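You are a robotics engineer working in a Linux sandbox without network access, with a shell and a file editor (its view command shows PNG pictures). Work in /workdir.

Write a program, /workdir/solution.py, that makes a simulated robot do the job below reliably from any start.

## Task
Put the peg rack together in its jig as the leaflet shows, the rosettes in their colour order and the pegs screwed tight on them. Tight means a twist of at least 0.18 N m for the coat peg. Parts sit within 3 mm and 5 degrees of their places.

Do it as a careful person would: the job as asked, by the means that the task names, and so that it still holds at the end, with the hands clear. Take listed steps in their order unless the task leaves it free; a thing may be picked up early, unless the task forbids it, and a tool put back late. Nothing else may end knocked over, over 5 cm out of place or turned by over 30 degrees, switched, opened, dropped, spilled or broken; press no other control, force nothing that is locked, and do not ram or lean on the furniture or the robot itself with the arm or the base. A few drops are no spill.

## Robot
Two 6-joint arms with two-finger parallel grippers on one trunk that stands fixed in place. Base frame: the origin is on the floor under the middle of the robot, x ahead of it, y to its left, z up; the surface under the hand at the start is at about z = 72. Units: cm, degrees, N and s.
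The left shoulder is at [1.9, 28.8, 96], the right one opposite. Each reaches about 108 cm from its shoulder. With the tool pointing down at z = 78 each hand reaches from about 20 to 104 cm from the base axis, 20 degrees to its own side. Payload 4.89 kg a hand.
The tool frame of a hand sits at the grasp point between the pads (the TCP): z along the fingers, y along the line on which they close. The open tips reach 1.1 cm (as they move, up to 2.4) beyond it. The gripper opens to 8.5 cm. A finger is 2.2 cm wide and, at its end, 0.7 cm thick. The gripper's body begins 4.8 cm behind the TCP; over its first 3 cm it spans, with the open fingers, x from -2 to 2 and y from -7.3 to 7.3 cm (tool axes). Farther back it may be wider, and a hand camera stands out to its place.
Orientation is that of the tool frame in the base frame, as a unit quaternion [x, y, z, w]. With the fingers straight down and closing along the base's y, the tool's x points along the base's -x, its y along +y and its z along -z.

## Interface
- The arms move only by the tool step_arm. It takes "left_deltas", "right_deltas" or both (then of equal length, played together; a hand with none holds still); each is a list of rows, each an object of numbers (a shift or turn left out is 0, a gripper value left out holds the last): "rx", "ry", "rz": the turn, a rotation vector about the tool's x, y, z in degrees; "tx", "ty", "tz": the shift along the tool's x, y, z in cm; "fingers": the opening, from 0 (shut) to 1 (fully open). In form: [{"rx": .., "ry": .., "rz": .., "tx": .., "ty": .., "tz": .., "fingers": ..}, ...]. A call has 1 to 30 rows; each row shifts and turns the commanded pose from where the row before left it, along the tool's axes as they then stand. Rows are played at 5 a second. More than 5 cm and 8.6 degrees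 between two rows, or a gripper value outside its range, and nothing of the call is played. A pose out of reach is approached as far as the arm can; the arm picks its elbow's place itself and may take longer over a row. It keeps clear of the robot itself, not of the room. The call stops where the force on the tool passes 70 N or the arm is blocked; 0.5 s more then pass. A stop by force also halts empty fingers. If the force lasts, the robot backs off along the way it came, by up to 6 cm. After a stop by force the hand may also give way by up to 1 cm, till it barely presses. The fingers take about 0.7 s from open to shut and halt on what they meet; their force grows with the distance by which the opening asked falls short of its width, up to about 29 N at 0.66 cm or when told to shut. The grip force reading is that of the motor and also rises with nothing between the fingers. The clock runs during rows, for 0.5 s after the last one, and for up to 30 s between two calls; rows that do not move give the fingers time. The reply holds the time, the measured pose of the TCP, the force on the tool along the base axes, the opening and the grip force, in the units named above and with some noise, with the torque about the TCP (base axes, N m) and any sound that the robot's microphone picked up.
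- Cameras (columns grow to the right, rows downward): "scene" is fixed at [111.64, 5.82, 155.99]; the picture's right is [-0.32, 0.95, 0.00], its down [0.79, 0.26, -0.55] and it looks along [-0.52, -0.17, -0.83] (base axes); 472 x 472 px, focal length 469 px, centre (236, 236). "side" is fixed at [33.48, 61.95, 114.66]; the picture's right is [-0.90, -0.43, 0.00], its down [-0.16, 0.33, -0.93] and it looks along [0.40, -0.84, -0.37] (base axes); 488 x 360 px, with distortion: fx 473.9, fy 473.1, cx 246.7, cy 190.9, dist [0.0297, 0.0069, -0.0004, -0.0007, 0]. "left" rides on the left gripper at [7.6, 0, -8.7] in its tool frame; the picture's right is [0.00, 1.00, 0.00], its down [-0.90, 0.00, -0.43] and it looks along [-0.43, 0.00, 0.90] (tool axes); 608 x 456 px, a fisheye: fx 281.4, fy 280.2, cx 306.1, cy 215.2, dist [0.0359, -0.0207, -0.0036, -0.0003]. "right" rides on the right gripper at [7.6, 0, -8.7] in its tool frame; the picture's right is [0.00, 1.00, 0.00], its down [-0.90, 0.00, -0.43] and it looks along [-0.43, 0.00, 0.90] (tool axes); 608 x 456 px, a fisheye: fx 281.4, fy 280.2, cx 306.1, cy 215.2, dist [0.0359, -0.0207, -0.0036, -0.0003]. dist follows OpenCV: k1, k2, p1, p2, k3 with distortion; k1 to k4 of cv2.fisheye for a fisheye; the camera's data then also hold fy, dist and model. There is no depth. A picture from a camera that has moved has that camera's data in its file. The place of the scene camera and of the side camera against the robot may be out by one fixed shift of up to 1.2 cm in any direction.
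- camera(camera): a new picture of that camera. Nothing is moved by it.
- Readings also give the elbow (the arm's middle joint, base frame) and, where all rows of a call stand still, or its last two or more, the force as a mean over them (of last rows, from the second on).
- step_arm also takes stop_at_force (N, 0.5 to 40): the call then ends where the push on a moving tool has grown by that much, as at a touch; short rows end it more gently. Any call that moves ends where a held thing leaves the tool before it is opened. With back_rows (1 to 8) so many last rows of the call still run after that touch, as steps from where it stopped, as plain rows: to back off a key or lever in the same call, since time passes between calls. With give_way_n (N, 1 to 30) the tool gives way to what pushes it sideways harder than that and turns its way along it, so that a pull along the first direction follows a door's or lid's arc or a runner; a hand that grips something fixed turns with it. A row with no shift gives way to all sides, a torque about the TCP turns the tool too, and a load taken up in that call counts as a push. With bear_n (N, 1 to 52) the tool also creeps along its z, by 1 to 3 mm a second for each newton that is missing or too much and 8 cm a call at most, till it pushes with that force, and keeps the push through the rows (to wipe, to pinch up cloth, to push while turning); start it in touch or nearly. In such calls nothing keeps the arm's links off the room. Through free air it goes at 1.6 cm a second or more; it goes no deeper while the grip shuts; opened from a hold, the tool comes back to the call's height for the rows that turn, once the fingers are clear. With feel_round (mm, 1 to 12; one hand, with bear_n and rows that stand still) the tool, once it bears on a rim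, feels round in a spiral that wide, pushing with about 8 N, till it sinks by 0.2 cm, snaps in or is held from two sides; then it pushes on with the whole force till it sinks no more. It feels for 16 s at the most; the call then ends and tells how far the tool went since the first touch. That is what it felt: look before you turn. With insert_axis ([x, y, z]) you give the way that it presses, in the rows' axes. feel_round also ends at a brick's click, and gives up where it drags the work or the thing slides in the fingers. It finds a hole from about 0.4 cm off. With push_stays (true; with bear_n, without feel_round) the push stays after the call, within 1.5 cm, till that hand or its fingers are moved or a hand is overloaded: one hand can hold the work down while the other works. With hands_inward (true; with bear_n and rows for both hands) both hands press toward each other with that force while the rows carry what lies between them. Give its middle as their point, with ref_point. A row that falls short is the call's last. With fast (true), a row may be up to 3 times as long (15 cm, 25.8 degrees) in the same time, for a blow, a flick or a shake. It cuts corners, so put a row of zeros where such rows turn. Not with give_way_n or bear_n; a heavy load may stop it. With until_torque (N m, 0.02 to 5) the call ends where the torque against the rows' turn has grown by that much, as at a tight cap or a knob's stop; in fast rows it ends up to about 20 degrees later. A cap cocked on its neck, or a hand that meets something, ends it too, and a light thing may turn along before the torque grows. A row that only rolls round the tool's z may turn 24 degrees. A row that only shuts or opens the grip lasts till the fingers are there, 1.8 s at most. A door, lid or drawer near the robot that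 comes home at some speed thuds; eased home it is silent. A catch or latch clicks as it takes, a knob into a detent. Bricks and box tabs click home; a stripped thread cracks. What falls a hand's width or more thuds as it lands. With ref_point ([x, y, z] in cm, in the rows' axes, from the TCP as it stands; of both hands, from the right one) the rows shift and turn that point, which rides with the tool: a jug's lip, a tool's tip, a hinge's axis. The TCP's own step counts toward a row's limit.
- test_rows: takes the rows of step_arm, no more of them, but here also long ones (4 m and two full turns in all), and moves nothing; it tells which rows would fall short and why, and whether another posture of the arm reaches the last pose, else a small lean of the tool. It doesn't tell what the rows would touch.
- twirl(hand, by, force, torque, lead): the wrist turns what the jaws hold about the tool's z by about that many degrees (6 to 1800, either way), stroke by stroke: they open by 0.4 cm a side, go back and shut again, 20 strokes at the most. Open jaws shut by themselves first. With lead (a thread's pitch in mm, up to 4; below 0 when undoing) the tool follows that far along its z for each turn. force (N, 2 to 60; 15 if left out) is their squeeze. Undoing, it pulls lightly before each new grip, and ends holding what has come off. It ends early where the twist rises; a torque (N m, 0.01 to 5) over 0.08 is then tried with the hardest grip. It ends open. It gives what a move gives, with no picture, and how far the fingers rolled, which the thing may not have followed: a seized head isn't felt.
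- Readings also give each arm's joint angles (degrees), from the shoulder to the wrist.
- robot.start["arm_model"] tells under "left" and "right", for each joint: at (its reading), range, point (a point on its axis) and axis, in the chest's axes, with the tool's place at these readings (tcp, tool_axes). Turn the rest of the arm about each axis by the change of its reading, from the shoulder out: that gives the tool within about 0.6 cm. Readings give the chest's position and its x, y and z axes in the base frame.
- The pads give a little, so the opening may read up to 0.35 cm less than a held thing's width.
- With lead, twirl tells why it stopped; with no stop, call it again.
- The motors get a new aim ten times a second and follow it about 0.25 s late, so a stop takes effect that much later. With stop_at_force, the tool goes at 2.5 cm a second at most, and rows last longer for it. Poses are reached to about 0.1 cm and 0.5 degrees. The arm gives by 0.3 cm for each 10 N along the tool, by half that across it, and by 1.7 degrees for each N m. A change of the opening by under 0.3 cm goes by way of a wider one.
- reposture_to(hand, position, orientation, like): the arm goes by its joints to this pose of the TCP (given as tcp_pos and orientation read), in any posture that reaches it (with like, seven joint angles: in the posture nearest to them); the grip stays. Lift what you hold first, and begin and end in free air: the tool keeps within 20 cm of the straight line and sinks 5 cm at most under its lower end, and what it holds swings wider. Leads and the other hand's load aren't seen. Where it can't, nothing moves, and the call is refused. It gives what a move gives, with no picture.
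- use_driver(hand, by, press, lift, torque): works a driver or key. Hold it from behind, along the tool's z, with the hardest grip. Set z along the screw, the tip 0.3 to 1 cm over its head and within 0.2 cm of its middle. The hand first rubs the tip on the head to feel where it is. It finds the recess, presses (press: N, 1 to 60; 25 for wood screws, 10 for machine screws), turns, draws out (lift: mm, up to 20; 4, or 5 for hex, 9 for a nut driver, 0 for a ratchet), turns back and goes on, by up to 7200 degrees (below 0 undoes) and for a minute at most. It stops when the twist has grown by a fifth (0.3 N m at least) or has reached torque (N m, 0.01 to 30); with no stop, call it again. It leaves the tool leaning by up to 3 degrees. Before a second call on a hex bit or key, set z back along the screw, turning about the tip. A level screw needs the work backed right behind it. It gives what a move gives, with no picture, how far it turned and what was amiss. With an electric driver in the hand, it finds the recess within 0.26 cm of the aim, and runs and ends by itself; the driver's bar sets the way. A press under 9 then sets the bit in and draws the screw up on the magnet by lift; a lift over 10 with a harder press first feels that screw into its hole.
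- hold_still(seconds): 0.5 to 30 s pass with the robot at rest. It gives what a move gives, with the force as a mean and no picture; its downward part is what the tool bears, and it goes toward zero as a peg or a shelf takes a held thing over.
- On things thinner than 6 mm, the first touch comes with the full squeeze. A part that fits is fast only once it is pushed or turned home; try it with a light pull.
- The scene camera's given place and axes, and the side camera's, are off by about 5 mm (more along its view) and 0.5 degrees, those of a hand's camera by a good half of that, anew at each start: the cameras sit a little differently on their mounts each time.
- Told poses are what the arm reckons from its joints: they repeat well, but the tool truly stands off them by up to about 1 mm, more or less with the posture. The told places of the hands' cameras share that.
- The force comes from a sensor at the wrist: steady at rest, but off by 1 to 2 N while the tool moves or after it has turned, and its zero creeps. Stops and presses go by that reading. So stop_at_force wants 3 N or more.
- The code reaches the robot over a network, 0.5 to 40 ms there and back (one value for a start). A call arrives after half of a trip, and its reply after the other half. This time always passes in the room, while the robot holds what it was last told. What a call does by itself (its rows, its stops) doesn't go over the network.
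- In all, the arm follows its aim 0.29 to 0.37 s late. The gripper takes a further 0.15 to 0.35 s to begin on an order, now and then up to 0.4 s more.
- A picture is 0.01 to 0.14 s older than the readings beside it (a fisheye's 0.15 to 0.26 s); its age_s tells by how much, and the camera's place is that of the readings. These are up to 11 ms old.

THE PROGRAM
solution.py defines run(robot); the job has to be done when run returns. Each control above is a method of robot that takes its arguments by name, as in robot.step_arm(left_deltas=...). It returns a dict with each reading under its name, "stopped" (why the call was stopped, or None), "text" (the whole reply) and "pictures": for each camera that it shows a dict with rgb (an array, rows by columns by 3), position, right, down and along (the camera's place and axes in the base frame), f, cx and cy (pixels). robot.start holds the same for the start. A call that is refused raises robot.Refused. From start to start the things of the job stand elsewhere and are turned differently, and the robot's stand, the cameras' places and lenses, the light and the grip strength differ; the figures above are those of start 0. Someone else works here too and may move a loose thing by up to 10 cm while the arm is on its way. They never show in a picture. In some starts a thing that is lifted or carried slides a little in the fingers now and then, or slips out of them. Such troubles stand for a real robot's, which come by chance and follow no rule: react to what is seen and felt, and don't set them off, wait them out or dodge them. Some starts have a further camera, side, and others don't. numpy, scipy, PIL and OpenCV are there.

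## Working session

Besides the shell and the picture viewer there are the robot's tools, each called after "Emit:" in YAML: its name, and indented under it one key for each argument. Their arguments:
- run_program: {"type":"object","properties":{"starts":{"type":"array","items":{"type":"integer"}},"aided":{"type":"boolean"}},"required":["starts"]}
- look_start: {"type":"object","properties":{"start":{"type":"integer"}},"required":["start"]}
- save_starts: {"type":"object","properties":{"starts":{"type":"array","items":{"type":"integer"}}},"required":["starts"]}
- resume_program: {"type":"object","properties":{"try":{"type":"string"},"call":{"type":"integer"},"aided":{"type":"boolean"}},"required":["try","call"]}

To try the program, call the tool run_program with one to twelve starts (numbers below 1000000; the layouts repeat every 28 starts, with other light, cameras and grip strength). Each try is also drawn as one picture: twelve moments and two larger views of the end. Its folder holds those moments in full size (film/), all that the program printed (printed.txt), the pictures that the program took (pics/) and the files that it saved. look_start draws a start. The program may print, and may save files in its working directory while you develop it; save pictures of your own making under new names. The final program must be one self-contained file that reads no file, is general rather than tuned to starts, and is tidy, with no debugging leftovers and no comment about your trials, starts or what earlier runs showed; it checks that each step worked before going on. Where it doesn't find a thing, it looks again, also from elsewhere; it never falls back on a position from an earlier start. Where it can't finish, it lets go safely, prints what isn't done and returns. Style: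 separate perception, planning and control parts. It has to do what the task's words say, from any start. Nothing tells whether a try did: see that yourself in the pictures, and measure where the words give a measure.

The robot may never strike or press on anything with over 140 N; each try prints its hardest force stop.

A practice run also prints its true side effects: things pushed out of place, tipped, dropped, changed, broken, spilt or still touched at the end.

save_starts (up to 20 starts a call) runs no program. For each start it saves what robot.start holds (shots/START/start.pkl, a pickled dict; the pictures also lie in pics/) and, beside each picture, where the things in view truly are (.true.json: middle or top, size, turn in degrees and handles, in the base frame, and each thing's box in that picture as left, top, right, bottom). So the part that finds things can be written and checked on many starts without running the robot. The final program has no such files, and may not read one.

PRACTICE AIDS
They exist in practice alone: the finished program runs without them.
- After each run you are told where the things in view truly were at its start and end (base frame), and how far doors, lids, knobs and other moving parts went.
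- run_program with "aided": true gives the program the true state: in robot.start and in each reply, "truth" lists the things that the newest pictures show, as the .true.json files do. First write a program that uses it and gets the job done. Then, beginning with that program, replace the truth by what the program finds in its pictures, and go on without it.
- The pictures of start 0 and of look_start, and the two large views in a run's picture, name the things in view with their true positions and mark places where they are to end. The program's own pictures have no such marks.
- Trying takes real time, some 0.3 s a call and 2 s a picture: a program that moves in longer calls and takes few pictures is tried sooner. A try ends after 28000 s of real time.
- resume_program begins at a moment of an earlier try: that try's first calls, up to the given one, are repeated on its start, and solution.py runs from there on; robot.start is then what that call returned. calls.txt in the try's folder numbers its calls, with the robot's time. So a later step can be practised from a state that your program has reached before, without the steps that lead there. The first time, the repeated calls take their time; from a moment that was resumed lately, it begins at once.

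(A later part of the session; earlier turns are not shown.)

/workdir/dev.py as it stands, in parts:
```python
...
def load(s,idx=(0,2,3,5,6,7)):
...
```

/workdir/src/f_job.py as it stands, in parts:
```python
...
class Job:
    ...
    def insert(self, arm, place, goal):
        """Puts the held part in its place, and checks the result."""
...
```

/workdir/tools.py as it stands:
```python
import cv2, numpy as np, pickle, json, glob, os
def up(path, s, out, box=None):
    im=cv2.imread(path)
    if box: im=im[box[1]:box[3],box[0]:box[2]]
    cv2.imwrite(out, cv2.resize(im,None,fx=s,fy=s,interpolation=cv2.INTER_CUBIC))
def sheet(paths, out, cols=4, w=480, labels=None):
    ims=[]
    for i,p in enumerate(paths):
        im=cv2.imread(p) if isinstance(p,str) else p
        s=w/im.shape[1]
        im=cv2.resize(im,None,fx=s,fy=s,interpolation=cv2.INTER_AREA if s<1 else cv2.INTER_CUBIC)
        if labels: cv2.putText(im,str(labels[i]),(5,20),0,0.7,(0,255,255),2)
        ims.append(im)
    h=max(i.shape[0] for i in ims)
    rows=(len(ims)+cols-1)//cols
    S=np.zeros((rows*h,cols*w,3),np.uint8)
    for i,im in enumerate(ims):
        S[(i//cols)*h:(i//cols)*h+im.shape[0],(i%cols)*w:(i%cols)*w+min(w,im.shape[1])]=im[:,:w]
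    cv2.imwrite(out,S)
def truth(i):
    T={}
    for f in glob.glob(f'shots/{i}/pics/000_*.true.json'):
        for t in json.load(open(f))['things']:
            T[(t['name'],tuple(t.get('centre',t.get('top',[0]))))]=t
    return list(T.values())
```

View /workdir/runs/038_start1049/film.png

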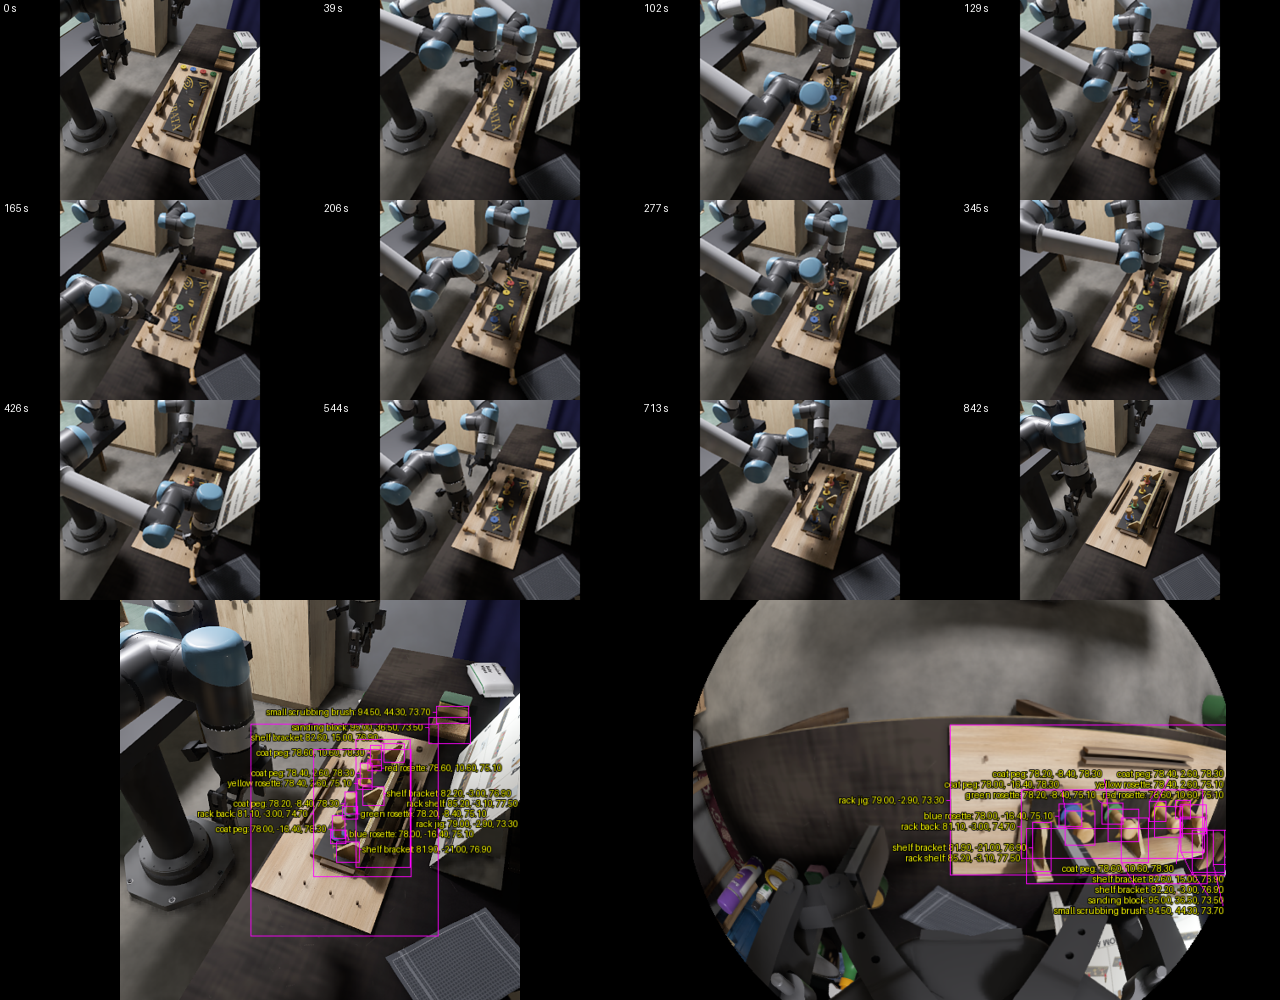

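```bash
cd /workdir && ls runs/038_start1049/pics | grep png | tail -32 | tr '\n' ' '; python3 - <<'E'
import sys,glob,json
sys.path.insert(0,'.')
import tools
ps=sorted(glob.glob('runs/038_start1049/pics/*.png'))
ps=[p for p in ps if 395<=int(p.split('/')[-1][:3])<=425]
for p in ps:
    j=json.load(open(p[:-4]+'.json'))
    print(p.split('/')[-1], [round(v,1) for v in j['position']], [round(v,2) for v in j['along']])
tools.sheet(ps,'tmp/s1049.png',4,456,[p.split('/')[-1] for p in ps])
E
```

```text
396_left.png 401_right.png 402_left.png 405_right.png 412_right.png 413_left.png 417_right.png 421_left.png 422_right.png 424_left.png 425_right.png 427_left.png 428_right.png 430_left.png 431_right.png 433_left.png 434_right.png 437_left.png 438_right.png 440_left.png 441_right.png 443_left.png 444_right.png 446_left.png 447_right.png 449_left.png 450_right.png 453_right.png 460_right.png 461_left.png 466_right.png 467_left.png 395_right.png [78.2, -21.1, 91.4] [0.43, 0.0, -0.9]
396_left.png [85.7, 8.0, 89.2] [-0.0, -0.88, -0.47]
401_right.png [78.1, -21.5, 94.4] [0.43, 0.01, -0.9]
402_left.png [85.7, 8.0, 89.2] [-0.0, -0.88, -0.47]
405_right.png [93.6, -6.8, 97.4] [-0.0, 0.19, -0.98]
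412_right.png [89.6, -6.9, 95.4] [0.02, 0.19, -0.98]
413_left.png [71.6, 19.6, 89.3] [0.48, -0.73, -0.48]
417_right.png [89.2, -6.9, 96.0] [-0.0, 0.21, -0.98]
421_left.png [66.9, 26.8, 100.4] [0.43, 0.0, -0.9]
422_right.png [67.1, -33.1, 100.5] [0.42, 0.0, -0.91]
424_left.png [82.4, 11.4, 98.4] [0.07, 0.42, -0.9]
425_right.png [82.4, -17.6, 98.5] [0.08, -0.43, -0.9]
```

```bash
cd /workdir && cat src/e_control.py; cat src/z_dev.py; cat build.sh
```

```text
# ======================================================================================
# Control: moving the arms, gripping, seating and screwing
# ======================================================================================

ROW_KEYS = ("tx", "ty", "tz", "rx", "ry", "rz")
STILL = [{}, {}]  # rows that let the hand come to rest before a picture
TIGHT = 0.18  # N m
TWISTS = (0.28, 0.26, 0.24, 0.22, 0.2, TIGHT)  # tried in turn, as a weak grip slips at the first
SENSOR_DRIFT = 0.02  # what a short roll of the wrist may add to the twist that is read
PITCH, THREAD = 0.1, 0.4  # the thread's advance per turn, and its length
STROKE = 320  # how far the wrist rolls in one go


def fingers_row(opening):
    return {"fingers": min(opening / FULL_OPENING, 1.0)}


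class Body:
    """The robot with its newest readings."""

    def __init__(self, robot):
        self.robot, self.reply = robot, robot.start
        chest = pose_of(robot.start["chest position"], robot.start["chest axes"])
        self.arms = {hand: Arm(self, hand, Chain(robot.start["arm_model"][hand], chest))
                     for hand in SIDES}

    def play(self, rows, **options):
        """Plays each hand's rows; returns why they were stopped, or None."""
        count, stopped = max(map(len, rows.values())), None
        for first in range(0, count, 30):
            deltas = {f"{hand}_deltas": (own + [{}] * count)[first:min(first + 30, count)]
                      for hand, own in rows.items()}
            self.reply = self.robot.step_arm(**deltas, **options)
            stopped = self.reply["stopped"]
            for arm in self.arms.values():
                arm.check_load()
            if stopped:
                break
        return stopped

    def view(self, camera, picture=None):
        """A camera's view, new unless a picture is given, with the hands as its blockers."""
        view = View(picture or self.robot.camera(camera=camera)["pictures"][camera])
        for hand, arm in self.arms.items():
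            solids = moved(hand_solids(arm.width), arm.pose)
            view.blockers += solids[:-2] if hand == camera else solids
        if camera in self.arms:
            view.pose = view.pose @ self.arms[camera].mount
        return view


class Arm:
    """One arm, with the part that it holds."""

    def __init__(self, body, hand, chain):
        self.body, self.hand, self.chain = body, hand, chain
        self.mount = shift()  # how its camera sits off the told pose
        self.drift = shift()  # how the tool stands off the told pose, by the last picture
        self.wood = None  # the jig's tone in the last picture
        self.load, self.grip, self.held_width = None, None, 0.0

    def reading(self, name):
        return self.body.reply[f"{self.hand}_{name}"]

    @property
    def pose(self):
        spin = Rotation.from_quat(self.reading("orientation")).as_rotvec(degrees=True)
        return self.drift @ shift(*self.reading("tcp_pos")) @ turn(spin)

    @property
    def width(self):
        return max(0.0, self.reading("grip_width"))

    def rows(self, poses):
        steps = [inverse(a) @ b for a, b in zip([self.pose, *poses], poses)]
        return [dict(zip(ROW_KEYS, map(float, (*step[:3, 3], *turn_vector(step)))))
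                for step in steps]

    def play(self, rows, **options):
        return self.body.play({self.hand: rows}, **options)

    def glide(self, end, stride=2.0, **options):
        return self.play(self.rows(between(self.pose, end, stride)), **options)

    def feel(self, end, stride=0.25):
        """Goes toward the pose until something is touched; returns whether it was."""
        return bool(self.glide(end, stride, stop_at_force=4))

    def check_load(self):
        """Moves the held part along with the hand, and notices when it is no longer held well."""
        part = self.load
        if part is None:
            return
        part.pose = self.pose @ inverse(self.grip)
        if self.width < 0.35:
            self.load = None
            part.lose()
            raise Trouble(f"the {part} slipped out of the fingers")
        if abs(self.width - self.held_width) > 0.45:
            self.held_width = self.width
            raise Trouble(f"the {part} sits badly in the fingers")

    def set_fingers(self, opening, then=()):
        self.load = None
        return self.play([fingers_row(opening), *then])

    def grasp(self, part, grip, width):
        """From right over a part, with open fingers, takes hold of it."""
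        tool = part.pose @ grip
        self.glide(backed_off(tool, 3.8 if width < 1 else 3.0))
        if self.feel(tool, 0.5) and distance(self.pose, tool) > 0.3:
            part.lose()
            raise Trouble(f"the fingers met something on their way round the {part}")
        self.set_fingers(0)
        note("gripped", part, self.width, six(inverse(tool) @ self.pose))
        if not -0.4 < self.width - width < 0.25:
            self.set_fingers(max(width + FINGER_ROOM, self.width + 1))
            part.lose()
            raise Trouble(f"the fingers did not close on the {part}")
        self.load, self.grip, self.held_width = part, grip, self.width

    def lift(self):
        if self.glide(backed_off(self.pose, 3.5), 1.2):
            raise Trouble(f"the {self.load} did not lift")

    def height_over(self, goal):
        return self.load.pose[2, 3] - goal[2, 3]

    def seat(self, goal, entry):
        """Lowers the held part the last `entry` onto a stud or into a slot; True if it went in."""
        self.glide(shift(z=entry + 0.6) @ goal @ self.grip, 1.0)
        touched = self.feel(shift(z=-1.2) @ goal @ self.grip)
        note("seat touch", touched, self.height_over(goal))
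        down = [float(v) for v in -self.pose[2, :3]]
        if touched and self.height_over(goal) > 0.2 + self.load.shape.drop:
            self.play([{}] * 5, bear_n=7, insert_axis=down)
            note("seat borne", six(inverse(goal) @ self.load.pose))
        if touched and self.height_over(goal) > 0.4 * entry:
            self.play([{}] * 3, bear_n=10, feel_round=4, insert_axis=down)
            note("seat felt", six(inverse(goal) @ self.load.pose))
        return touched and self.height_over(goal) < 0.5 * entry

    def rise(self):
        return self.rows(between(self.pose, backed_off(self.pose, HOVER), 1.5)) + STILL

    def release(self):
        """Opens the fingers and draws them up, clear of the part."""
        self.set_fingers(self.width + FINGER_ROOM, self.rise())

    def roll_rows(self, to, step=24, lead=0.0):
        """Rows that roll the tool until its wrist joint stands at this angle, counted clockwise."""
        by = float(to - self.chain.roll_sign * self.reading("joint angles")[-1])
        count = int(abs(by) // step) + 1
        return [{"rz": by / count, "tz": lead * by / count / 360}] * count

    def regrip(self, peg, roll, opening):
        """Lets go of an upright peg, rolls back, and takes its head again squarely."""
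        self.set_fingers(HEAD + 1.3, self.roll_rows(roll))
        tool = shift(*apply(peg, (0, 0, PEG.height))) @ attitude(upright(self.pose @ DOWN) @ DOWN)
        self.play(self.rows(between(self.pose, tool, 1.0)) + [{}, fingers_row(opening)])
        note("regrip", self.width, self.reading("gripper_force"), quiet=roll < -100 and self.width > 2.7)
        if abs(self.width - HEAD) > 0.25:
            raise Trouble("the peg is no longer on its stud")

    def run_down(self, seated, strokes):
        """Turns the peg down its thread with a light grip, which slips once the peg binds."""
        for left in reversed(range(strokes)):
            self.regrip(shift(z=left * PITCH) @ seated, -STROKE / 2, HEAD - 0.4)
            self.play(self.roll_rows(STROKE / 2, lead=PITCH))

    def twist_to(self, seated, twist):
        """Turns the peg on a little with the hardest grip; returns whether that took this twist."""
        self.regrip(seated, 140, 0.0)
        reached = self.play(self.roll_rows(152, step=1.2), until_torque=twist + SENSOR_DRIFT)
        note("tighten", twist * bool(reached))
        return bool(reached)

    def screw(self, seated):
        """Screws the peg that stands on its stud tight, lets go, and returns the twist reached."""
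        for strokes in (int(THREAD / PITCH * 360 // STROKE) + 1, 2, 3):
            self.run_down(seated, strokes)
            reached = next((twist for twist in TWISTS if self.twist_to(seated, twist)), 0.0)
            if reached:
                break
        if reached < TWISTS[1]:  # a weak grip gives its most in one quick, long stroke
            self.regrip(seated, 0, 0.0)
            self.play(self.roll_rows(STROKE / 2))
        self.set_fingers(HEAD + FINGER_ROOM, self.rise())
        return reached


# ---- development hooks ----
import pickle, time, traceback
np.set_printoptions(precision=2, suppress=True, linewidth=250)
DEV = dict(clock=0, n=0, pics=0, truth=None, log=[], t0=time.process_time(), out=[])
def six(T): return np.r_[T[:3, 3], turn_vector(T)]
def _near(part):
    T = [t for t in (DEV["truth"] or []) if part.shape.name in t["name"] and (part.shape is not SHELF or "rack" in t["name"]) and (part.shape is not ROSETTE or part.colour in t["name"])]
    return min(T, key=lambda t: np.linalg.norm(t["centre"] - part.middle), default=None)
def note(*a, quiet=False, view=None, job=None):
    if quiet: return
    txt = " ".join(str(round(float(x), 2)) if isinstance(x, (float, np.floating)) else str(x) for x in a).replace("array", "")
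    if a[0] in ("held", "relook", "placed") and a[1].pose is not None:
        t = _near(a[1])
        back = [t for t in DEV["truth"] or [] if t["name"] == "rack back"]
        off = (back[0]["centre"] - DEV["log"][-1]["rack"][:3, 3]) if back else 0
        if t: txt += f" | true-believed {t['centre'] - a[1].middle - off} tilt {t['tilt']}"
    DEV["out"].append(f"[{DEV['n']} p{DEV['pics']} {DEV['clock']:.0f}s] " + txt)
    if job is not None:
        DEV["log"].append(dict(tag=a[0], n=DEV["n"], pic=DEV["pics"], truth=DEV["truth"], rack=job.bench.rack,
            parts=[(p.shape.name, p.colour, p.pose, p.fitted) for p in job.bench.parts],
            arms={h: (m.pose, m.width, m.mount, m.drift, m.grip if m.load else None) for h, m in job.arms.items()},
            view=view and dict(lens={k: v for k, v in view.lens.items() if k != "rgb"}, png=cv2.imencode(".png", view.lens["rgb"])[1], pose=view.pose, wood=view.wood, blockers=[(s.pose, s.half, s.rounding) for s in view.blockers])))
class Spy:
    def __init__(s, r): s.r = r; s.start = r.start; s.Refused = r.Refused
    def step_arm(s, **k):
        o = s.r.step_arm(**k); DEV["n"] += 1; DEV["clock"] = o["clock"]
        extra = [l for l in o["text"].split("\n") if l and not l.startswith(("left", "right", "chest", "clock")) and "as much as was asked" not in l]
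        if extra: note("reply", " | ".join(l[:150].split("; the commanded")[0] for l in extra))
        return o
    def camera(s, **k):
        if DEV["pics"] > 200: raise RuntimeError("too many pictures")
        o = s.r.camera(**k); DEV["n"] += 1; DEV["pics"] += 1; DEV["truth"] = o.get("truth"); return o
_run = run
def run(robot):
    try: _run(Spy(robot))
    except Exception: traceback.print_exc(limit=-2, file=__import__("sys").stdout)
    print("MB", __import__("resource").getrusage(0).ru_maxrss // 1024, "cpu", round(time.process_time() - DEV["t0"]), "clock", DEV["clock"], "pics", DEV["pics"])
    open("notes.txt", "w").write("\n".join(DEV["out"]) + "\n")
    pickle.dump(DEV["log"], open("log.pkl", "wb"))
#!/bin/bash
# build.sh dev|final
cd /workdir
if [ "$1" = final ]; then cat src/[a-y]_*.py | grep -v -e '^ *note(' -e '# DEV$' > solution.py; else cat src/[a-z]_*.py > solution.py; fi
python3 -c "import solution" && wc -l solution.py
```

View /workdir/tmp/s1049.png

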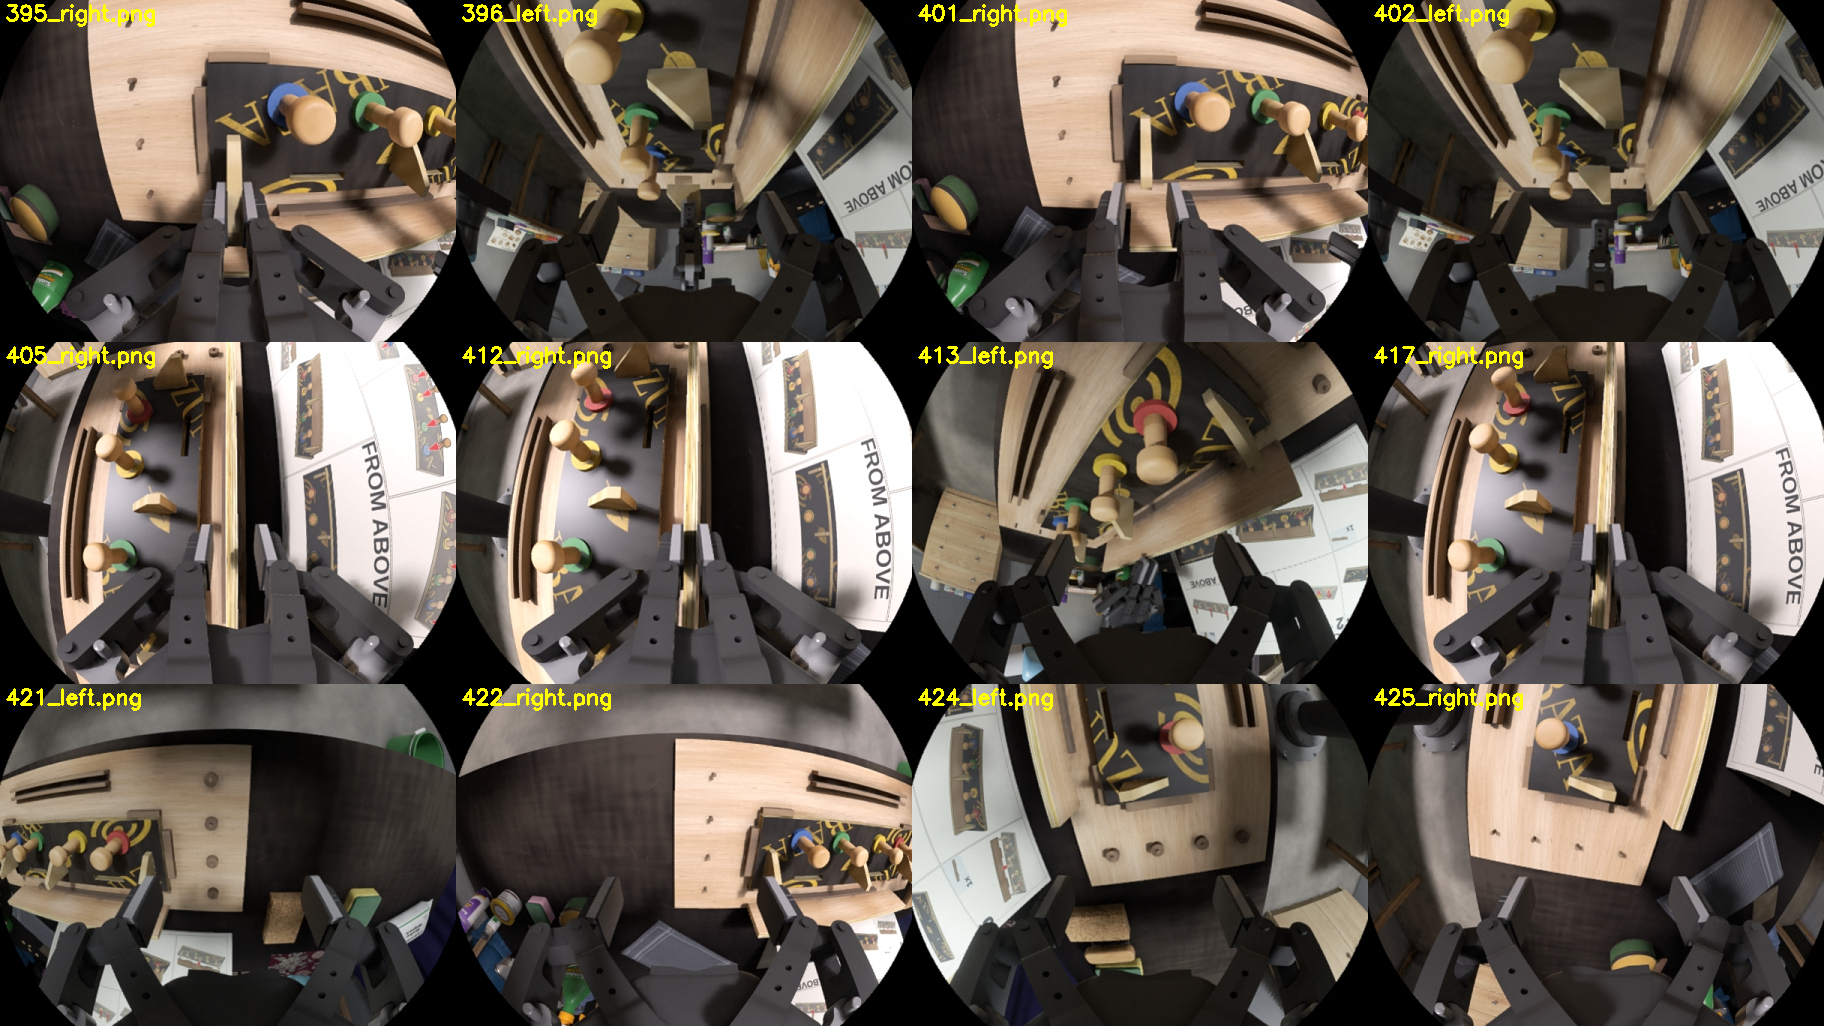

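```bash
cd /workdir && cmp solution.py tmp/solution_v038.py && echo same; cat src/d_plan.py
```

```text
same


# ======================================================================================
# Planning: what the arms reach, which grip to use, and which way to go
# ======================================================================================

SIDES = {"left": 1, "right": -1}
HOVER = 5.5  # how far over a part the hand stops to look at it


class Chain:
    """The joints of one arm."""

    def __init__(self, model, chest):
        self.real = np.linalg.norm(model["axis"], axis=1) > 0.5
        self.points = apply(chest, np.array(model["point"])[self.real])
        self.axes = unit(np.array(model["axis"])[self.real] @ chest[:3, :3].T)
        self.rest = np.array(model["at"])[self.real]
        self.low, self.high = np.array(model["range"])[self.real].T
        self.tool = chest @ pose_of(model["tcp"], model["tool_axes"])
        self.roll_sign = np.sign(self.axes[-1] @ self.tool[:3, 2])

    def forward(self, angles):
        """The tool's pose, and a point on each joint's axis with that axis."""
        pose, points, axes = shift(), [], []
        for point, axis, angle in zip(self.points, self.axes, angles - self.rest):
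            points.append(apply(pose, point))
            axes.append(pose[:3, :3] @ axis)
            pose = pose @ shift(*point) @ turn(axis, angle) @ shift(*-point)
        return pose @ self.tool, np.array(points), np.array(axes)

    def solve(self, goal):
        """The joint angles for a pose of the tool, in the starting posture, or None."""
        angles = self.rest.copy()
        for _ in range(16):
            pose, points, axes = self.forward(angles)
            across = pose[:3, :2]
            error = np.r_[goal[:3, 3] - pose[:3, 3], swing(pose[:3, 2], goal[:3, 2]) @ across]
            if np.abs(error).max() < 0.05:
                roll = turn_vector(inverse(pose) @ goal)[2]
                angles[-1] = wrapped(angles[-1] + self.roll_sign * roll)
                return angles
            sweeps = np.radians(np.cross(axes, pose[:3, 3] - points))
            rates = np.hstack([sweeps, axes @ across])[:-1]
            step = np.linalg.solve(rates @ rates.T + 1e-4 * np.eye(5), rates @ error)
            angles[:-1] += step * min(1, 20 / np.abs(step).max())
        return None

    def strain(self, angles):
        """Zero for an easy posture, more near the joints' limits, and infinite at them."""
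        if angles is None:
            return np.inf
        elbow, wrist = angles[2], angles[4]
        spare = min(np.min(angles - self.low), np.min(self.high - angles), elbow - 8,
                    abs(wrist) - 15, 165 - abs(wrist))
        return np.inf if spare < 8 else max(0.0, 25 - spare) / 8


def between(start, end, stride, roll=0.0):
    """Poses along the straight line to `end`, a row apart; `roll` says which way round to turn."""
    rest = turn_vector(inverse(start) @ end @ turn(Z, -roll))
    turning = np.hypot(np.hypot(*rest[:2]), rest[2] + roll)
    count = int(np.ceil(max(distance(start, end) / stride, turning / 8.2) - 1e-6))
    return [shift(*(end - start)[:3, 3] * share) @ start @ turn(rest, share) @ turn(Z, roll * share)
            for share in np.arange(1, count + 1) / max(count, 1)]


def backed_off(tool, by):
    """The tool drawn back upward in the plane of its pads."""
    return shift(*by * unit(Z - tool[2, 1] * tool[:3, 1])) @ tool


@lru_cache
def hand_skin(opening):
    """Points on the fingers, both as they are and closed on a part, and on the rest of the hand."""
    solids = hand_solids(max(opening - FINGER_ROOM, 0))[:2] + hand_solids(opening)
    return (np.concatenate([solid.skin(0.6) for solid in solids[:4]]),
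            np.concatenate([solid.skin(1.4) for solid in solids[4:]]))


def clearance(points, solids, enough=3.0):
    """The least gap between the points and the solids, counted up to `enough`."""
    least, low, high = enough, points.min(0), points.max(0)
    for solid in solids:
        middle, extent = solid.pose[:3, 3], np.abs(solid.pose[:3, :3]) @ solid.half + max(least, 0)
        if np.all((middle + extent > low) & (middle - extent < high)):
            near = (np.abs(points - middle) < extent).all(1)
            least = solid.gap(points[near]).min(initial=least)
    return least


def cheapest(options, surcharge, limit=np.inf):
    """The best of the (cost, option) pairs; the surcharge is only worked out where it matters."""
    best = (limit, None)
    for cost, option in sorted(options, key=lambda pair: pair[0]):
        if cost >= best[0]:
            break
        best = min(best, (cost + surcharge(option), option), key=lambda pair: pair[0])
    return best


def grip_at(point, spin, lean, depth):
    """The tool's pose with this point between the pads, `depth` beyond the TCP."""
    return shift(*point) @ turn(Z, spin) @ turn(Y, lean) @ DOWN @ shift(z=-depth)


def edge_grips():
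    """Ways to hold a bracket by its edges, across its whole width or across its tab."""
    found = []
    ways = itertools.product((0, 180), (0, 180), range(0, 136, 15), (0.15, 0.35, 0.8))
    for face, roll, lean, reach in ways:
        out, up = HALF_FINGER * np.cos(np.radians(lean)), HALF_FINGER * np.sin(np.radians(lean))
        spots = [(4.8, (0, abs(out) - reach, TAB - 0.25 + up)),
                 (2.6, (0, abs(out) - reach, TAB - 0.25 - up - max(out, 0)))]
        for width, spot in spots[:1 + (lean >= 30)]:
            grip = grip_at(spot, 90, lean, tip_reach(width))
            found.append((3 - reach, width, turn(Z, face) @ grip @ turn(Z, roll)))
    return found


def end_grips():
    """Ways to hold a lying bracket by its tab and its top."""
    return [(3.5 - reach, BRACKET.height,
             shift(1.2, 0, BRACKET.height / 2) @ turn(Z, side) @ turn(X, 90)
             @ grip_at((0, 0, 0), roll, 0, tip_reach(BRACKET.height) - reach))
            for side, roll, reach in itertools.product(range(0, 360, 15), (0, 180), (0.1, 0.35))]


def skew_grips(pose):
    """Ways to pick a fallen peg out of a narrow place, slantwise by its head or by its two ends."""
    found = []
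    ways = itertools.product(range(0, 360, 10), (0, 12, -12, 24, -24), (0.2, 0.6))
    for spin, lean, reach in ways:
        along = abs(grip_at((0, 0, 0), spin, lean, 0)[:3, 1] @ pose[:3, 2])
        if along < 0.72:
            cost, width, height = 4 + 2 * along, HEAD + 0.1, 4.75
        elif along > 0.88:
            diagonal = PEG.height * along + 2 * np.sqrt(max(1 - along ** 2, 0))
            cost, width, height = 12 - 8 * along, diagonal, PEG.height / 2
        else:
            continue
        tool = grip_at(apply(pose, height * Z), spin, lean, tip_reach(width) - reach)
        found += [(cost - reach + abs(aside), width, inverse(pose) @ tool @ shift(aside))
                  for aside in (0, 0.4, -0.4)]
    return found


def grips(shape, pose):
    """Ways to hold a part at this pose: cost, width, and the tool's pose on the part."""
    if shape is BRACKET:
        by_faces = [(cost + abs(lean) / 30, 2 * PLY, grip_at((x, 0, z), spin, lean, 1.2))
                    for cost, x, z in ((0, 0.8, 5.2), (2, -1.1, 3.6), (2, 1.2, 3.0))
                    for spin in (0, 180) for lean in range(-90, 136, 15)]
        return by_faces + edge_grips() + end_grips() * (tilt_of(pose) > 45)
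    if shape is SHELF:
        return [(abs(y) / 3, 2 * PLY, grip_at((0, y, 6.6), spin, lean, 1.0))
                for y in (0, 2.6, -2.6, 4, -4, 6, -6) for spin in (90, -90)
                for lean in range(-48, 49, 12)]
    if shape is ROSETTE:
        width, height, depths = 3.6, 0.4, (1.55, 2.05, 2.5)
    else:
        width, height, depths = HEAD, 4.65, (1.0, 1.3, 1.55, 1.8)
    if tilt_of(pose) < 8:
        depths = depths[:1] if shape is PEG else depths
        ways = itertools.product(range(0, 360, 15), (0, 20, -20, 35, -35), depths)
        ridges = range(0, 360, 30) if shape is ROSETTE else ()  # its rim has twelve flats
        return [(depth - depths[0] + abs(lean) / 30 + (spin in ridges), width,
                 grip_at(height * Z, spin, lean, depth)) for spin, lean, depth in ways]
    top = np.degrees(np.arctan2(pose[2, 1], pose[2, 0]))  # the side of the part that faces up
    ways = [(askew != 0, top + askew + roll, lean)
            for askew, roll, lean in itertools.product((0, 25, -25), (0, 180), range(-80, 81, 10))]
    found = [(1.5 * askew + depth - depths[0], width, grip_at(height * Z, spin, lean, depth))
             for (askew, spin, lean), depth in itertools.product(ways, depths)]
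    if shape is PEG:
        found += [(2.5 + askew, SHANK, grip_at((0, 0, 1.9), spin, lean, 1.7))
                  for askew, spin, lean in ways if abs(lean) >= 70]
    return found


@dataclass
class Transfer:
    """One hand takes a part and brings it to a goal."""
    hand: str
    part: Part
    grip: np.ndarray  # the tool's pose in the part's frame
    width: float
    goal: np.ndarray
    final: bool  # whether the goal is the part's place, or a spot to take it up from anew


SET_DOWN_SPOTS = ([(1.5, y * side, 0) for y in (3, 9.5, 14.5) for side in (1, -1)]
                  + [(-8.5, y, PLATE_Z) for y in (0, 5, -5, 10, -10)]
                  + [(x, y, PLATE_Z) for x in (-8, 4) for y in (23.5, -24, -30)])
LAY_DOWN_SPOTS = ((-11.5, -18), (-11.5, 18), (-11.5, -22.5), (-11.5, 22))
LYING = {PEG: [(1.24, 83)], BRACKET: [(PLY, 90), (PLY, -90)]}  # the middle's height, and the tilt


class Planner:
    """Chooses hands, grips and ways by what is known of the bench. It moves nothing."""

    def __init__(self, chains, bench):
        self.chains, self.bench = chains, bench
        self.known = {}  # the risks worked out for the plan in hand
        self.failed = []  # poses of the tool at which a grip has failed

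    def gaps(self, tool, opening, part):
        """How near the fingers come to the jig, and the hand's least gap apart from that."""
        fingers, rest = (apply(tool, points) for points in hand_skin(round(opening, 1)))
        jig = moved(JIG, self.bench.rack)
        things = moved(PINS, self.bench.rack) + self.bench.things(but=[part])
        gap = min(clearance(fingers, things), clearance(rest, things + jig) - 0.2)
        return clearance(fingers, jig), gap

    def possible(self, hand, tool, opening, part):
        """Whether the tool can take this pose at all, with nothing to spare."""
        return (min(self.gaps(tool, opening, part)) > -0.15
                and self.chains[hand].solve(tool) is not None)

    def risk(self, hand, tool, opening, part=None):
        """The cost of a pose of the tool by reach and by nearness to things; infinite if barred."""
        over_jig, gap = self.gaps(tool, opening, part)
        if gap < 0.1 or over_jig < -0.1:
            return np.inf
        chain = self.chains[hand]
        angles = chain.solve(tool)
        strain = max(chain.strain(angles), chain.strain(chain.solve(shift(z=HOVER) @ tool)))
        if strain == np.inf or clearance(chain.forward(angles)[1][3:], self.bench.solids(), 9) < 9:
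            return np.inf
        body = apply(inverse(self.bench.rack) @ tool, hand_skin(round(opening, 1))[1])
        off_jig = body[np.abs(body[:, 1]) > PLATE[3] + 8, 2]  # where unknown things may stand
        return (strain + 2 * max(0.0, 1.5 - gap) ** 2 + 5 * (over_jig < 0.04)
                + 0.5 * max(0.0, TABLE_Z + 7 - off_jig.min(initial=np.inf)))

    def grip_risk(self, hand, tool, width, part):
        """The risk of having the fingers open round a part of this width."""
        key = (hand, part, round(width, 1), (np.round(tool, 2) + 0.0).tobytes())
            self.known[key] = self.risk(hand, tool, width + FINGER_ROOM, part)

    def effort(self, hand, tools):
        """The cost of leaning the tool, of turning it, and of reaching over to the other side."""
        rack, lean = self.bench.rack, np.degrees(np.arccos(np.clip(-tools[..., 2, 2], -1, 1)))
        return ((lean / 40) ** 2 + (1 + tools[..., :3, 0] @ rack[:3, 0]) / 3
                - SIDES[hand] * (tools[..., 1, 3] - rack[1, 3]) / 100)

    def options(self, shape, pose, goals, final):
        """Yields per hand and grip the poses in which a part may end up, with their least costs."""
        spins = [turn(Z, spin) for spin in range(0, 360, {ROSETTE: 15, PEG: 30}.get(shape, 360))]
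        onward = np.repeat([cost + distance(pose, goal) / 30 for cost, goal in goals], len(spins))
        poses = np.array([goal @ spin for _, goal in goals for spin in spins])
        ways = grips(shape, pose)
        if shape is PEG and tilt_of(poses[0]) > 45:
            ways += skew_grips(pose)
        for (cost, width, grip), hand in itertools.product(ways, SIDES):
            taking = pose @ grip
            from_above, along_axis = taking[2, 2] < -0.34, grip[2, 2] < -0.9998
            if from_above and (along_axis or not (final and shape.round)):
                cost += 2 * sum(np.abs(taking - tool).max() < 0.3 for tool in self.failed)
                ends = poses @ turn(Z, shape.round * np.degrees(np.arctan2(grip[0, 1], grip[1, 1])))
                costs = cost + self.effort(hand, taking) + self.effort(hand, ends @ grip) + onward
                if shape is ROSETTE:  # rather kept as it was turned
                    costs += np.minimum(8 * np.linalg.norm(ends[:, :3, 0] - pose[:3, 0], axis=1), 2)
                yield costs, ends, hand, width, grip

    def best_transfer(self, part, pose, goals, final):
        """The cheapest transfer of a part from this pose to one of the (cost, goal) pairs."""
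        best, leaving = (np.inf, None), shift(z=part.shape.drop)
        options = self.options(part.shape, pose, goals, final) if goals else ()
        for costs, ends, hand, width, grip in sorted(options, key=lambda option: option[0].min()):
            if costs.min() >= best[0]:
                break
            cost, end = cheapest(
                zip(costs + self.grip_risk(hand, pose @ grip, width, part), ends),
                lambda end: self.grip_risk(hand, leaving @ end @ grip, width, part), best[0])
            if end is not None:
                best = (cost, Transfer(hand, part, grip, width, end, final))
        return best

    def transfer(self, parts, place):
        """A transfer that brings one of the parts toward a place, or None.

        Where no grip serves for the whole way, the part is first stood on a free spot; one that
        lies too awkwardly even for that is first laid down elsewhere.
        """
        self.known = {}
        goals = {part: [(0, place)] for part in parts}
        choices = [self.best_transfer(part, part.pose, goals[part], True) for part in parts]
        for lying, acceptable in ((False, 5), (True, 14)):
            if min(cost for cost, _ in choices) <= acceptable:
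                break
            for part in parts:
                onward = [(3 + self.best_transfer(part, spot, goals[part], not lying)[0], spot)
                          for spot in self.free_spots(part, lying)]
                goals[part] = [(cost, spot) for cost, spot in onward if cost < np.inf]
                choices.append(self.best_transfer(part, part.pose, goals[part], False))
        self.cost = min(cost for cost, _ in choices)  # DEV
        return min(choices, key=lambda choice: choice[0])[1]

    def next_transfer(self, parts, place):
        """The transfer to make now, or None. Parts on the back are in the way, so they go first."""
        back = box(*BACK, TABLE_Z, 10).moved(self.bench.rack)
        strays = [part for part in parts if back.gap(part.middle) < 2]
        groups = (strays, [part for part in parts if part not in strays])
        return next(filter(None, (self.transfer(group, place) for group in groups if group)), None)

    def free_spots(self, part, lying=False):
        """Poses in which a part can be stood, or laid down, for the time being."""
        rack, shape = self.bench.rack, part.shape
        if lying:
            spots = [shift(x, y, PLATE_Z + height) @ turn(Z, yaw) @ turn(X, tilt)
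                     @ shift(z=-shape.height / 2)
                     for x, y in LAY_DOWN_SPOTS for yaw in range(0, 360, 90)
                     for height, tilt in LYING.get(shape, ())]
        elif shape is SHELF:
            return [rack @ shift(SHELF_GROOVE_X, 0, PLATE_Z)]
        elif shape is BRACKET:
            spots = [shift(BRACKET_GROOVE_X, y, PLATE_Z) @ turn(Z, yaw)
                     for y in (0, 9, -9) for yaw in (90, -90)]
        else:
            spots = [shift(*spot) for spot in SET_DOWN_SPOTS]
        things = moved(PINS, rack) + self.bench.things(but=[part])
        return [rack @ s for s in spots if clearance(apply(rack @ s, shape.skin), things) > 1.0]

    def refuge(self, hand, part, grip, width):
        """The tool's pose for standing a held part on a free spot nearby, or None."""
        def surcharge(tool):
            leaving = (hand, shift(z=part.shape.drop) @ tool, width + FINGER_ROOM, part)
            return min(self.risk(*leaving), 6) if self.possible(*leaving) else np.inf

        spins = range(0, 360, 45) if part.shape.round else (0,)
        tools = [spot @ turn(Z, spin) @ grip for spot in self.free_spots(part) for spin in spins]
        now = part.pose @ grip
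        return cheapest([(distance(now, tool) / 30 + angle_of(inverse(now) @ tool) / 90, tool)
                         for tool in tools], surcharge)[1]

    def route(self, hand, start, end, opening, load=None, stride=4.0):
        """The poses of the lowest way to `end` on which the hand and its load keep clear."""
        chain = self.chains[hand]
        points = np.concatenate(hand_skin(round(opening, 1)))
        if load:
            points = np.vstack([points, apply(inverse(start) @ load.pose, load.shape.skin)])
        solids = self.bench.solids(but=[load])
        first, last = chain.solve(start), chain.solve(end)
        if last is None:
            raise Trouble(f"the {hand} hand does not reach that far")
        roll = 0.0 if first is None else chain.roll_sign * (last[-1] - first[-1])
        for height in min(start[2, 3], end[2, 3]) + np.arange(0, 30, 1.0):
            up, over = (shift(z=max(0.0, height - pose[2, 3])) @ pose for pose in (start, end))
            if all(clearance(apply(pose, points), solids, 1.2) >= 1.2
                   for pose in between(up, over, 1.5, roll)):
                return (between(start, up, stride) + between(up, over, stride, roll)
                        + between(over, end, stride / 2))
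        raise Trouble(f"there is no clear way for the {hand} hand")

    def viewpoint(self, hand, x, y, z, yaw=0.0, pitch=0.0):
        """A pose to look from, given in the rack's frame; drawn toward the robot if need be."""
        pose = self.bench.rack @ shift(x, y, z) @ turn(Z, yaw) @ turn(Y, -pitch) @ DOWN
        homeward = unit((self.chains[hand].points[0] - pose[:3, 3]) * (1, 1, 0))
        for back in range(0, 60, 3):
            if self.risk(hand, shift(*back * homeward) @ pose, FULL_OPENING) < 1.0:
                return shift(*back * homeward) @ pose
        raise Trouble(f"the {hand} hand finds no place to look from")

    def standby(self, hand, tools, x=-11.0):
        """Where an idle hand is clear of the other hand at these poses, and faces the last one."""
        side, tools = SIDES[hand], [inverse(self.bench.rack) @ tool for tool in tools]
        taken = max(side * apply(tool, -back * Z)[1] for tool in tools for back in (0, 25))
        y = side * max(taken + 18, 0)
        facing = np.degrees(np.arctan2(tools[-1][1, 3] - y, tools[-1][0, 3] - x))
        return self.viewpoint(hand, x, y, 12, facing, 36)

    def lookout(self, hand, tool, width, part):
        """From where the idle hand best sees a part that the other hand holds."""
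        solids = self.bench.solids(but=[part]) + moved(hand_solids(width), tool)

        def merit(pose):
            eye = apply(pose, HAND_CAMERA)
            points, _ = outline(part.shape, part.pose, eye)
            hidden = np.any([solid.hides(eye, points) for solid in solids], 0).mean()
            return abs(unit(eye - tool[:3, 3]) @ tool[:3, 1]) - hidden

        x = apply(inverse(self.bench.rack), tool[:3, 3])[0]
        poses = [self.standby(hand, [tool], max(x - back, PLATE[0])) for back in (0, 5, 12)]
        return max(poses, key=merit)
```

```bash
cd /workdir && cat rp.py | head -40; grep -n "def fit_jig" -A32 src/c_find.py; grep -n "class View" -A40 src/b_view.py | head -70; cat runs/038_start1049/pics/412_right.json
```

```text
# offline replay of the first survey of a run from its pics/ (any build): stock(run) -> bench, views
exec(open('dev.py').read())
import json, os
from PIL import Image
CAM=pose_of(HAND_CAMERA,[(0,1,0),unit(np.array((-0.9033,0,-0.4291))),unit(np.array((-0.4291,0,0.9033)))])
def pic(run,name):
    d=json.load(open(f'runs/{run}/pics/{name}.json')); d['rgb']=np.array(Image.open(f'runs/{run}/pics/{name}.png').convert('RGB')); return d
def names(run): return sorted(f[:-4] for f in os.listdir(f'runs/{run}/pics') if f.endswith('png') and not f.startswith('000'))
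def pair(run,a,b,widths=(8.5,8.5)):
    vs=[View(pic(run,a)),View(pic(run,b))]
    for v in vs:
        for w,wd in zip(vs,widths):
            s=moved(hand_solids(wd),w.pose@inverse(CAM)); v.blockers+=s[:-2] if w is v else s
    return vs
def stock(run):
    N=names(run)[:10]; own={'left':[],'right':[]}
    for a,b in zip(N[::2],N[1::2]):
        l,r=pair(run,a,b); own['left'].append(l); own['right'].append(r)
    views=own['left']+own['right']
    bench=Bench(find_jig(views)); bench.rack[2,3]=74.7
    for v in views: v.wood=bench.wood_tone(v)
    mounts={h:shift() for h in own}
    for _ in range(2):
        fits={h:fit_jig(o,bench,(0.35,0.35,0.35,0.5,0.5,0.5),(0.8,0.8,0,0,0,1.2)) for h,o in own.items()}
        for h in own: mounts[h]=mounts[h]@fits[h][0]
        one,two=fits['left'][1],fits['right'][1]; ap=inverse(one)@two
        bench.rack=one@nudge(np.r_[ap[:3,3],turn_vector(ap)]/2)
    sh=Part(SHELF,'wood',bench.rack@shift(SHELF_GROOVE_X,0,PLATE_Z)); bench.parts=[sh]
    return bench,views,mounts
151:def fit_jig(views, bench, camera_spread, rack_spread):
152-    """Fits the edges of the back and the plate in one camera's views, which it corrects.
153-
154-    Returns the correction of the camera on its mount, the rack's pose, and the edges' support.
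155-    """
156-    mount, solids = shift(), bench.solids()
157-    faces = [[bench.rack, BACK, 0.0, "dark"], [bench.rack, PLATE, PLATE_Z, "wood"]]
158-    play = (0.08, 0.08, 0, 0, 0, 0.15)  # of the back in the jig
159-    for scale in (1.0, 0.4, 0.25):
160-        spread = scale * np.array([camera_spread, rack_spread, play])
161-        steps = np.diag(spread.ravel())[spread.ravel() > 0].reshape(-1, 3, 6)
162-        probes = []
163-        for view, loose in itertools.product(views, (0, 1)):
164-            pose, rectangle, z, colour = faces[loose]
165-            points, tangents = rim(rectangle, z, 0.8)
166-            points, tangents = apply(pose, points), tangents @ pose[:3, :3].T
167-            near = np.linalg.norm(points - view.pose[:3, 3], axis=1) < 45
168-            seen = view.shows(points, solids) & near
169-            if seen.any():
170-                motions = [view.pose @ inverse(view.pose @ nudge(camera)) @ pose
171-                           @ nudge(rack + loose * slack) @ inverse(pose)
172-                           for camera, rack, slack in steps / 100]
173-                slopes, support = probe(view, points[seen], tangents[seen], colour, motions)
174-                glare = np.tile(0.3 * np.eye(2)[loose], (len(slopes), 1))  # bright sides look wider
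175-                probes.append((np.hstack([100 * slopes, glare]), support))
176-        if not probes:
177-            return mount, bench.rack, 0.0
178-        amounts, found = best_match(*map(np.vstack, zip(*probes)), 1.0)
179-        camera, rack, slack = np.tensordot(amounts[:-2], steps, 1)
180-        mount = mount @ nudge(camera)
181-        for view in views:
182-            view.pose = view.pose @ nudge(camera)
183-        for loose, face in enumerate(faces):
24:class View:
25-    """A picture with its lens, its camera's pose, and the solids known to be in front of it."""
26-
27-    def __init__(self, picture):
28-        self.lens = picture
29-        self.rgb = np.asarray(picture["rgb"], np.uint8)
30-        self.pose = pose_of(picture["position"], [picture[k] for k in ("right", "down", "along")])
31-        self.blockers = []
32-        self.wood = np.zeros(3, np.float32)
33-        self._likeness = {}
34-
35-    def project(self, points):
36-        x, y, z = np.moveaxis((points - self.pose[:3, 3]) @ self.pose[:3, :3], -1, 0)
37-        lens, aside = self.lens, np.hypot(x, y) + 1e-9
38-        angle = np.minimum(np.arctan2(aside, z), 1.4)
39-        if lens.get("model") == "fisheye":
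40-            radius = angle * np.polyval([*lens["dist"][::-1], 1], angle ** 2)
41-        else:
42-            k1, k2 = lens.get("dist", (0, 0))[:2]
43-            radius = np.tan(angle) * np.polyval([k2, k1, 1], np.minimum(np.tan(angle), 1) ** 2)
44-        return np.stack([lens["cx"] + lens["f"] * x * radius / aside,
45-                         lens["cy"] + lens.get("fy", lens["f"]) * y * radius / aside], -1)
46-
47-    def shows(self, points, solids=()):
48-        """Whether each point is in the picture with nothing known in front of it."""
49-        eye, pixels = self.pose[:3, 3], self.project(points)
50-        seen = ((pixels > 4) & (pixels < np.array(self.rgb.shape[1::-1]) - 5)).all(-1)
51-        seen &= unit(points - eye) @ self.pose[:3, 2] > np.cos(1.03)
52-        for solid in (*self.blockers, *solids):
53-            seen[seen] = ~solid.hides(eye, points[seen])
54-        return seen
55-
56-    @cached_property
57-    def tones(self):
58-        """Per pixel, as logarithms: brightness, redness and yellowness."""
59-        r, g, b = np.moveaxis(np.log(blur(self.rgb, 0.7) + 6), -1, 0)
60-        return np.dstack([(r + g) / 2, r - g, g - b - 1.05 * (r - g)])
61-
62-    @cached_property
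63-    def edges(self):
64-        """Per pixel, the products xx, xy and yy of the gradients, about one on a clear edge."""
{"position": [89.57, -6.87, 95.41], "right": [0.9999, -0.0031, 0.0149], "down": [-0.0002, -0.9824, -0.1869], "along": [0.0152, 0.1868, -0.9823], "f": 281.4, "cx": 306.1, "cy": 215.2, "fy": 280.2, "dist": [0.0359, -0.0207, -0.0036, -0.0003], "model": "fisheye", "age_s": 0.242}
```

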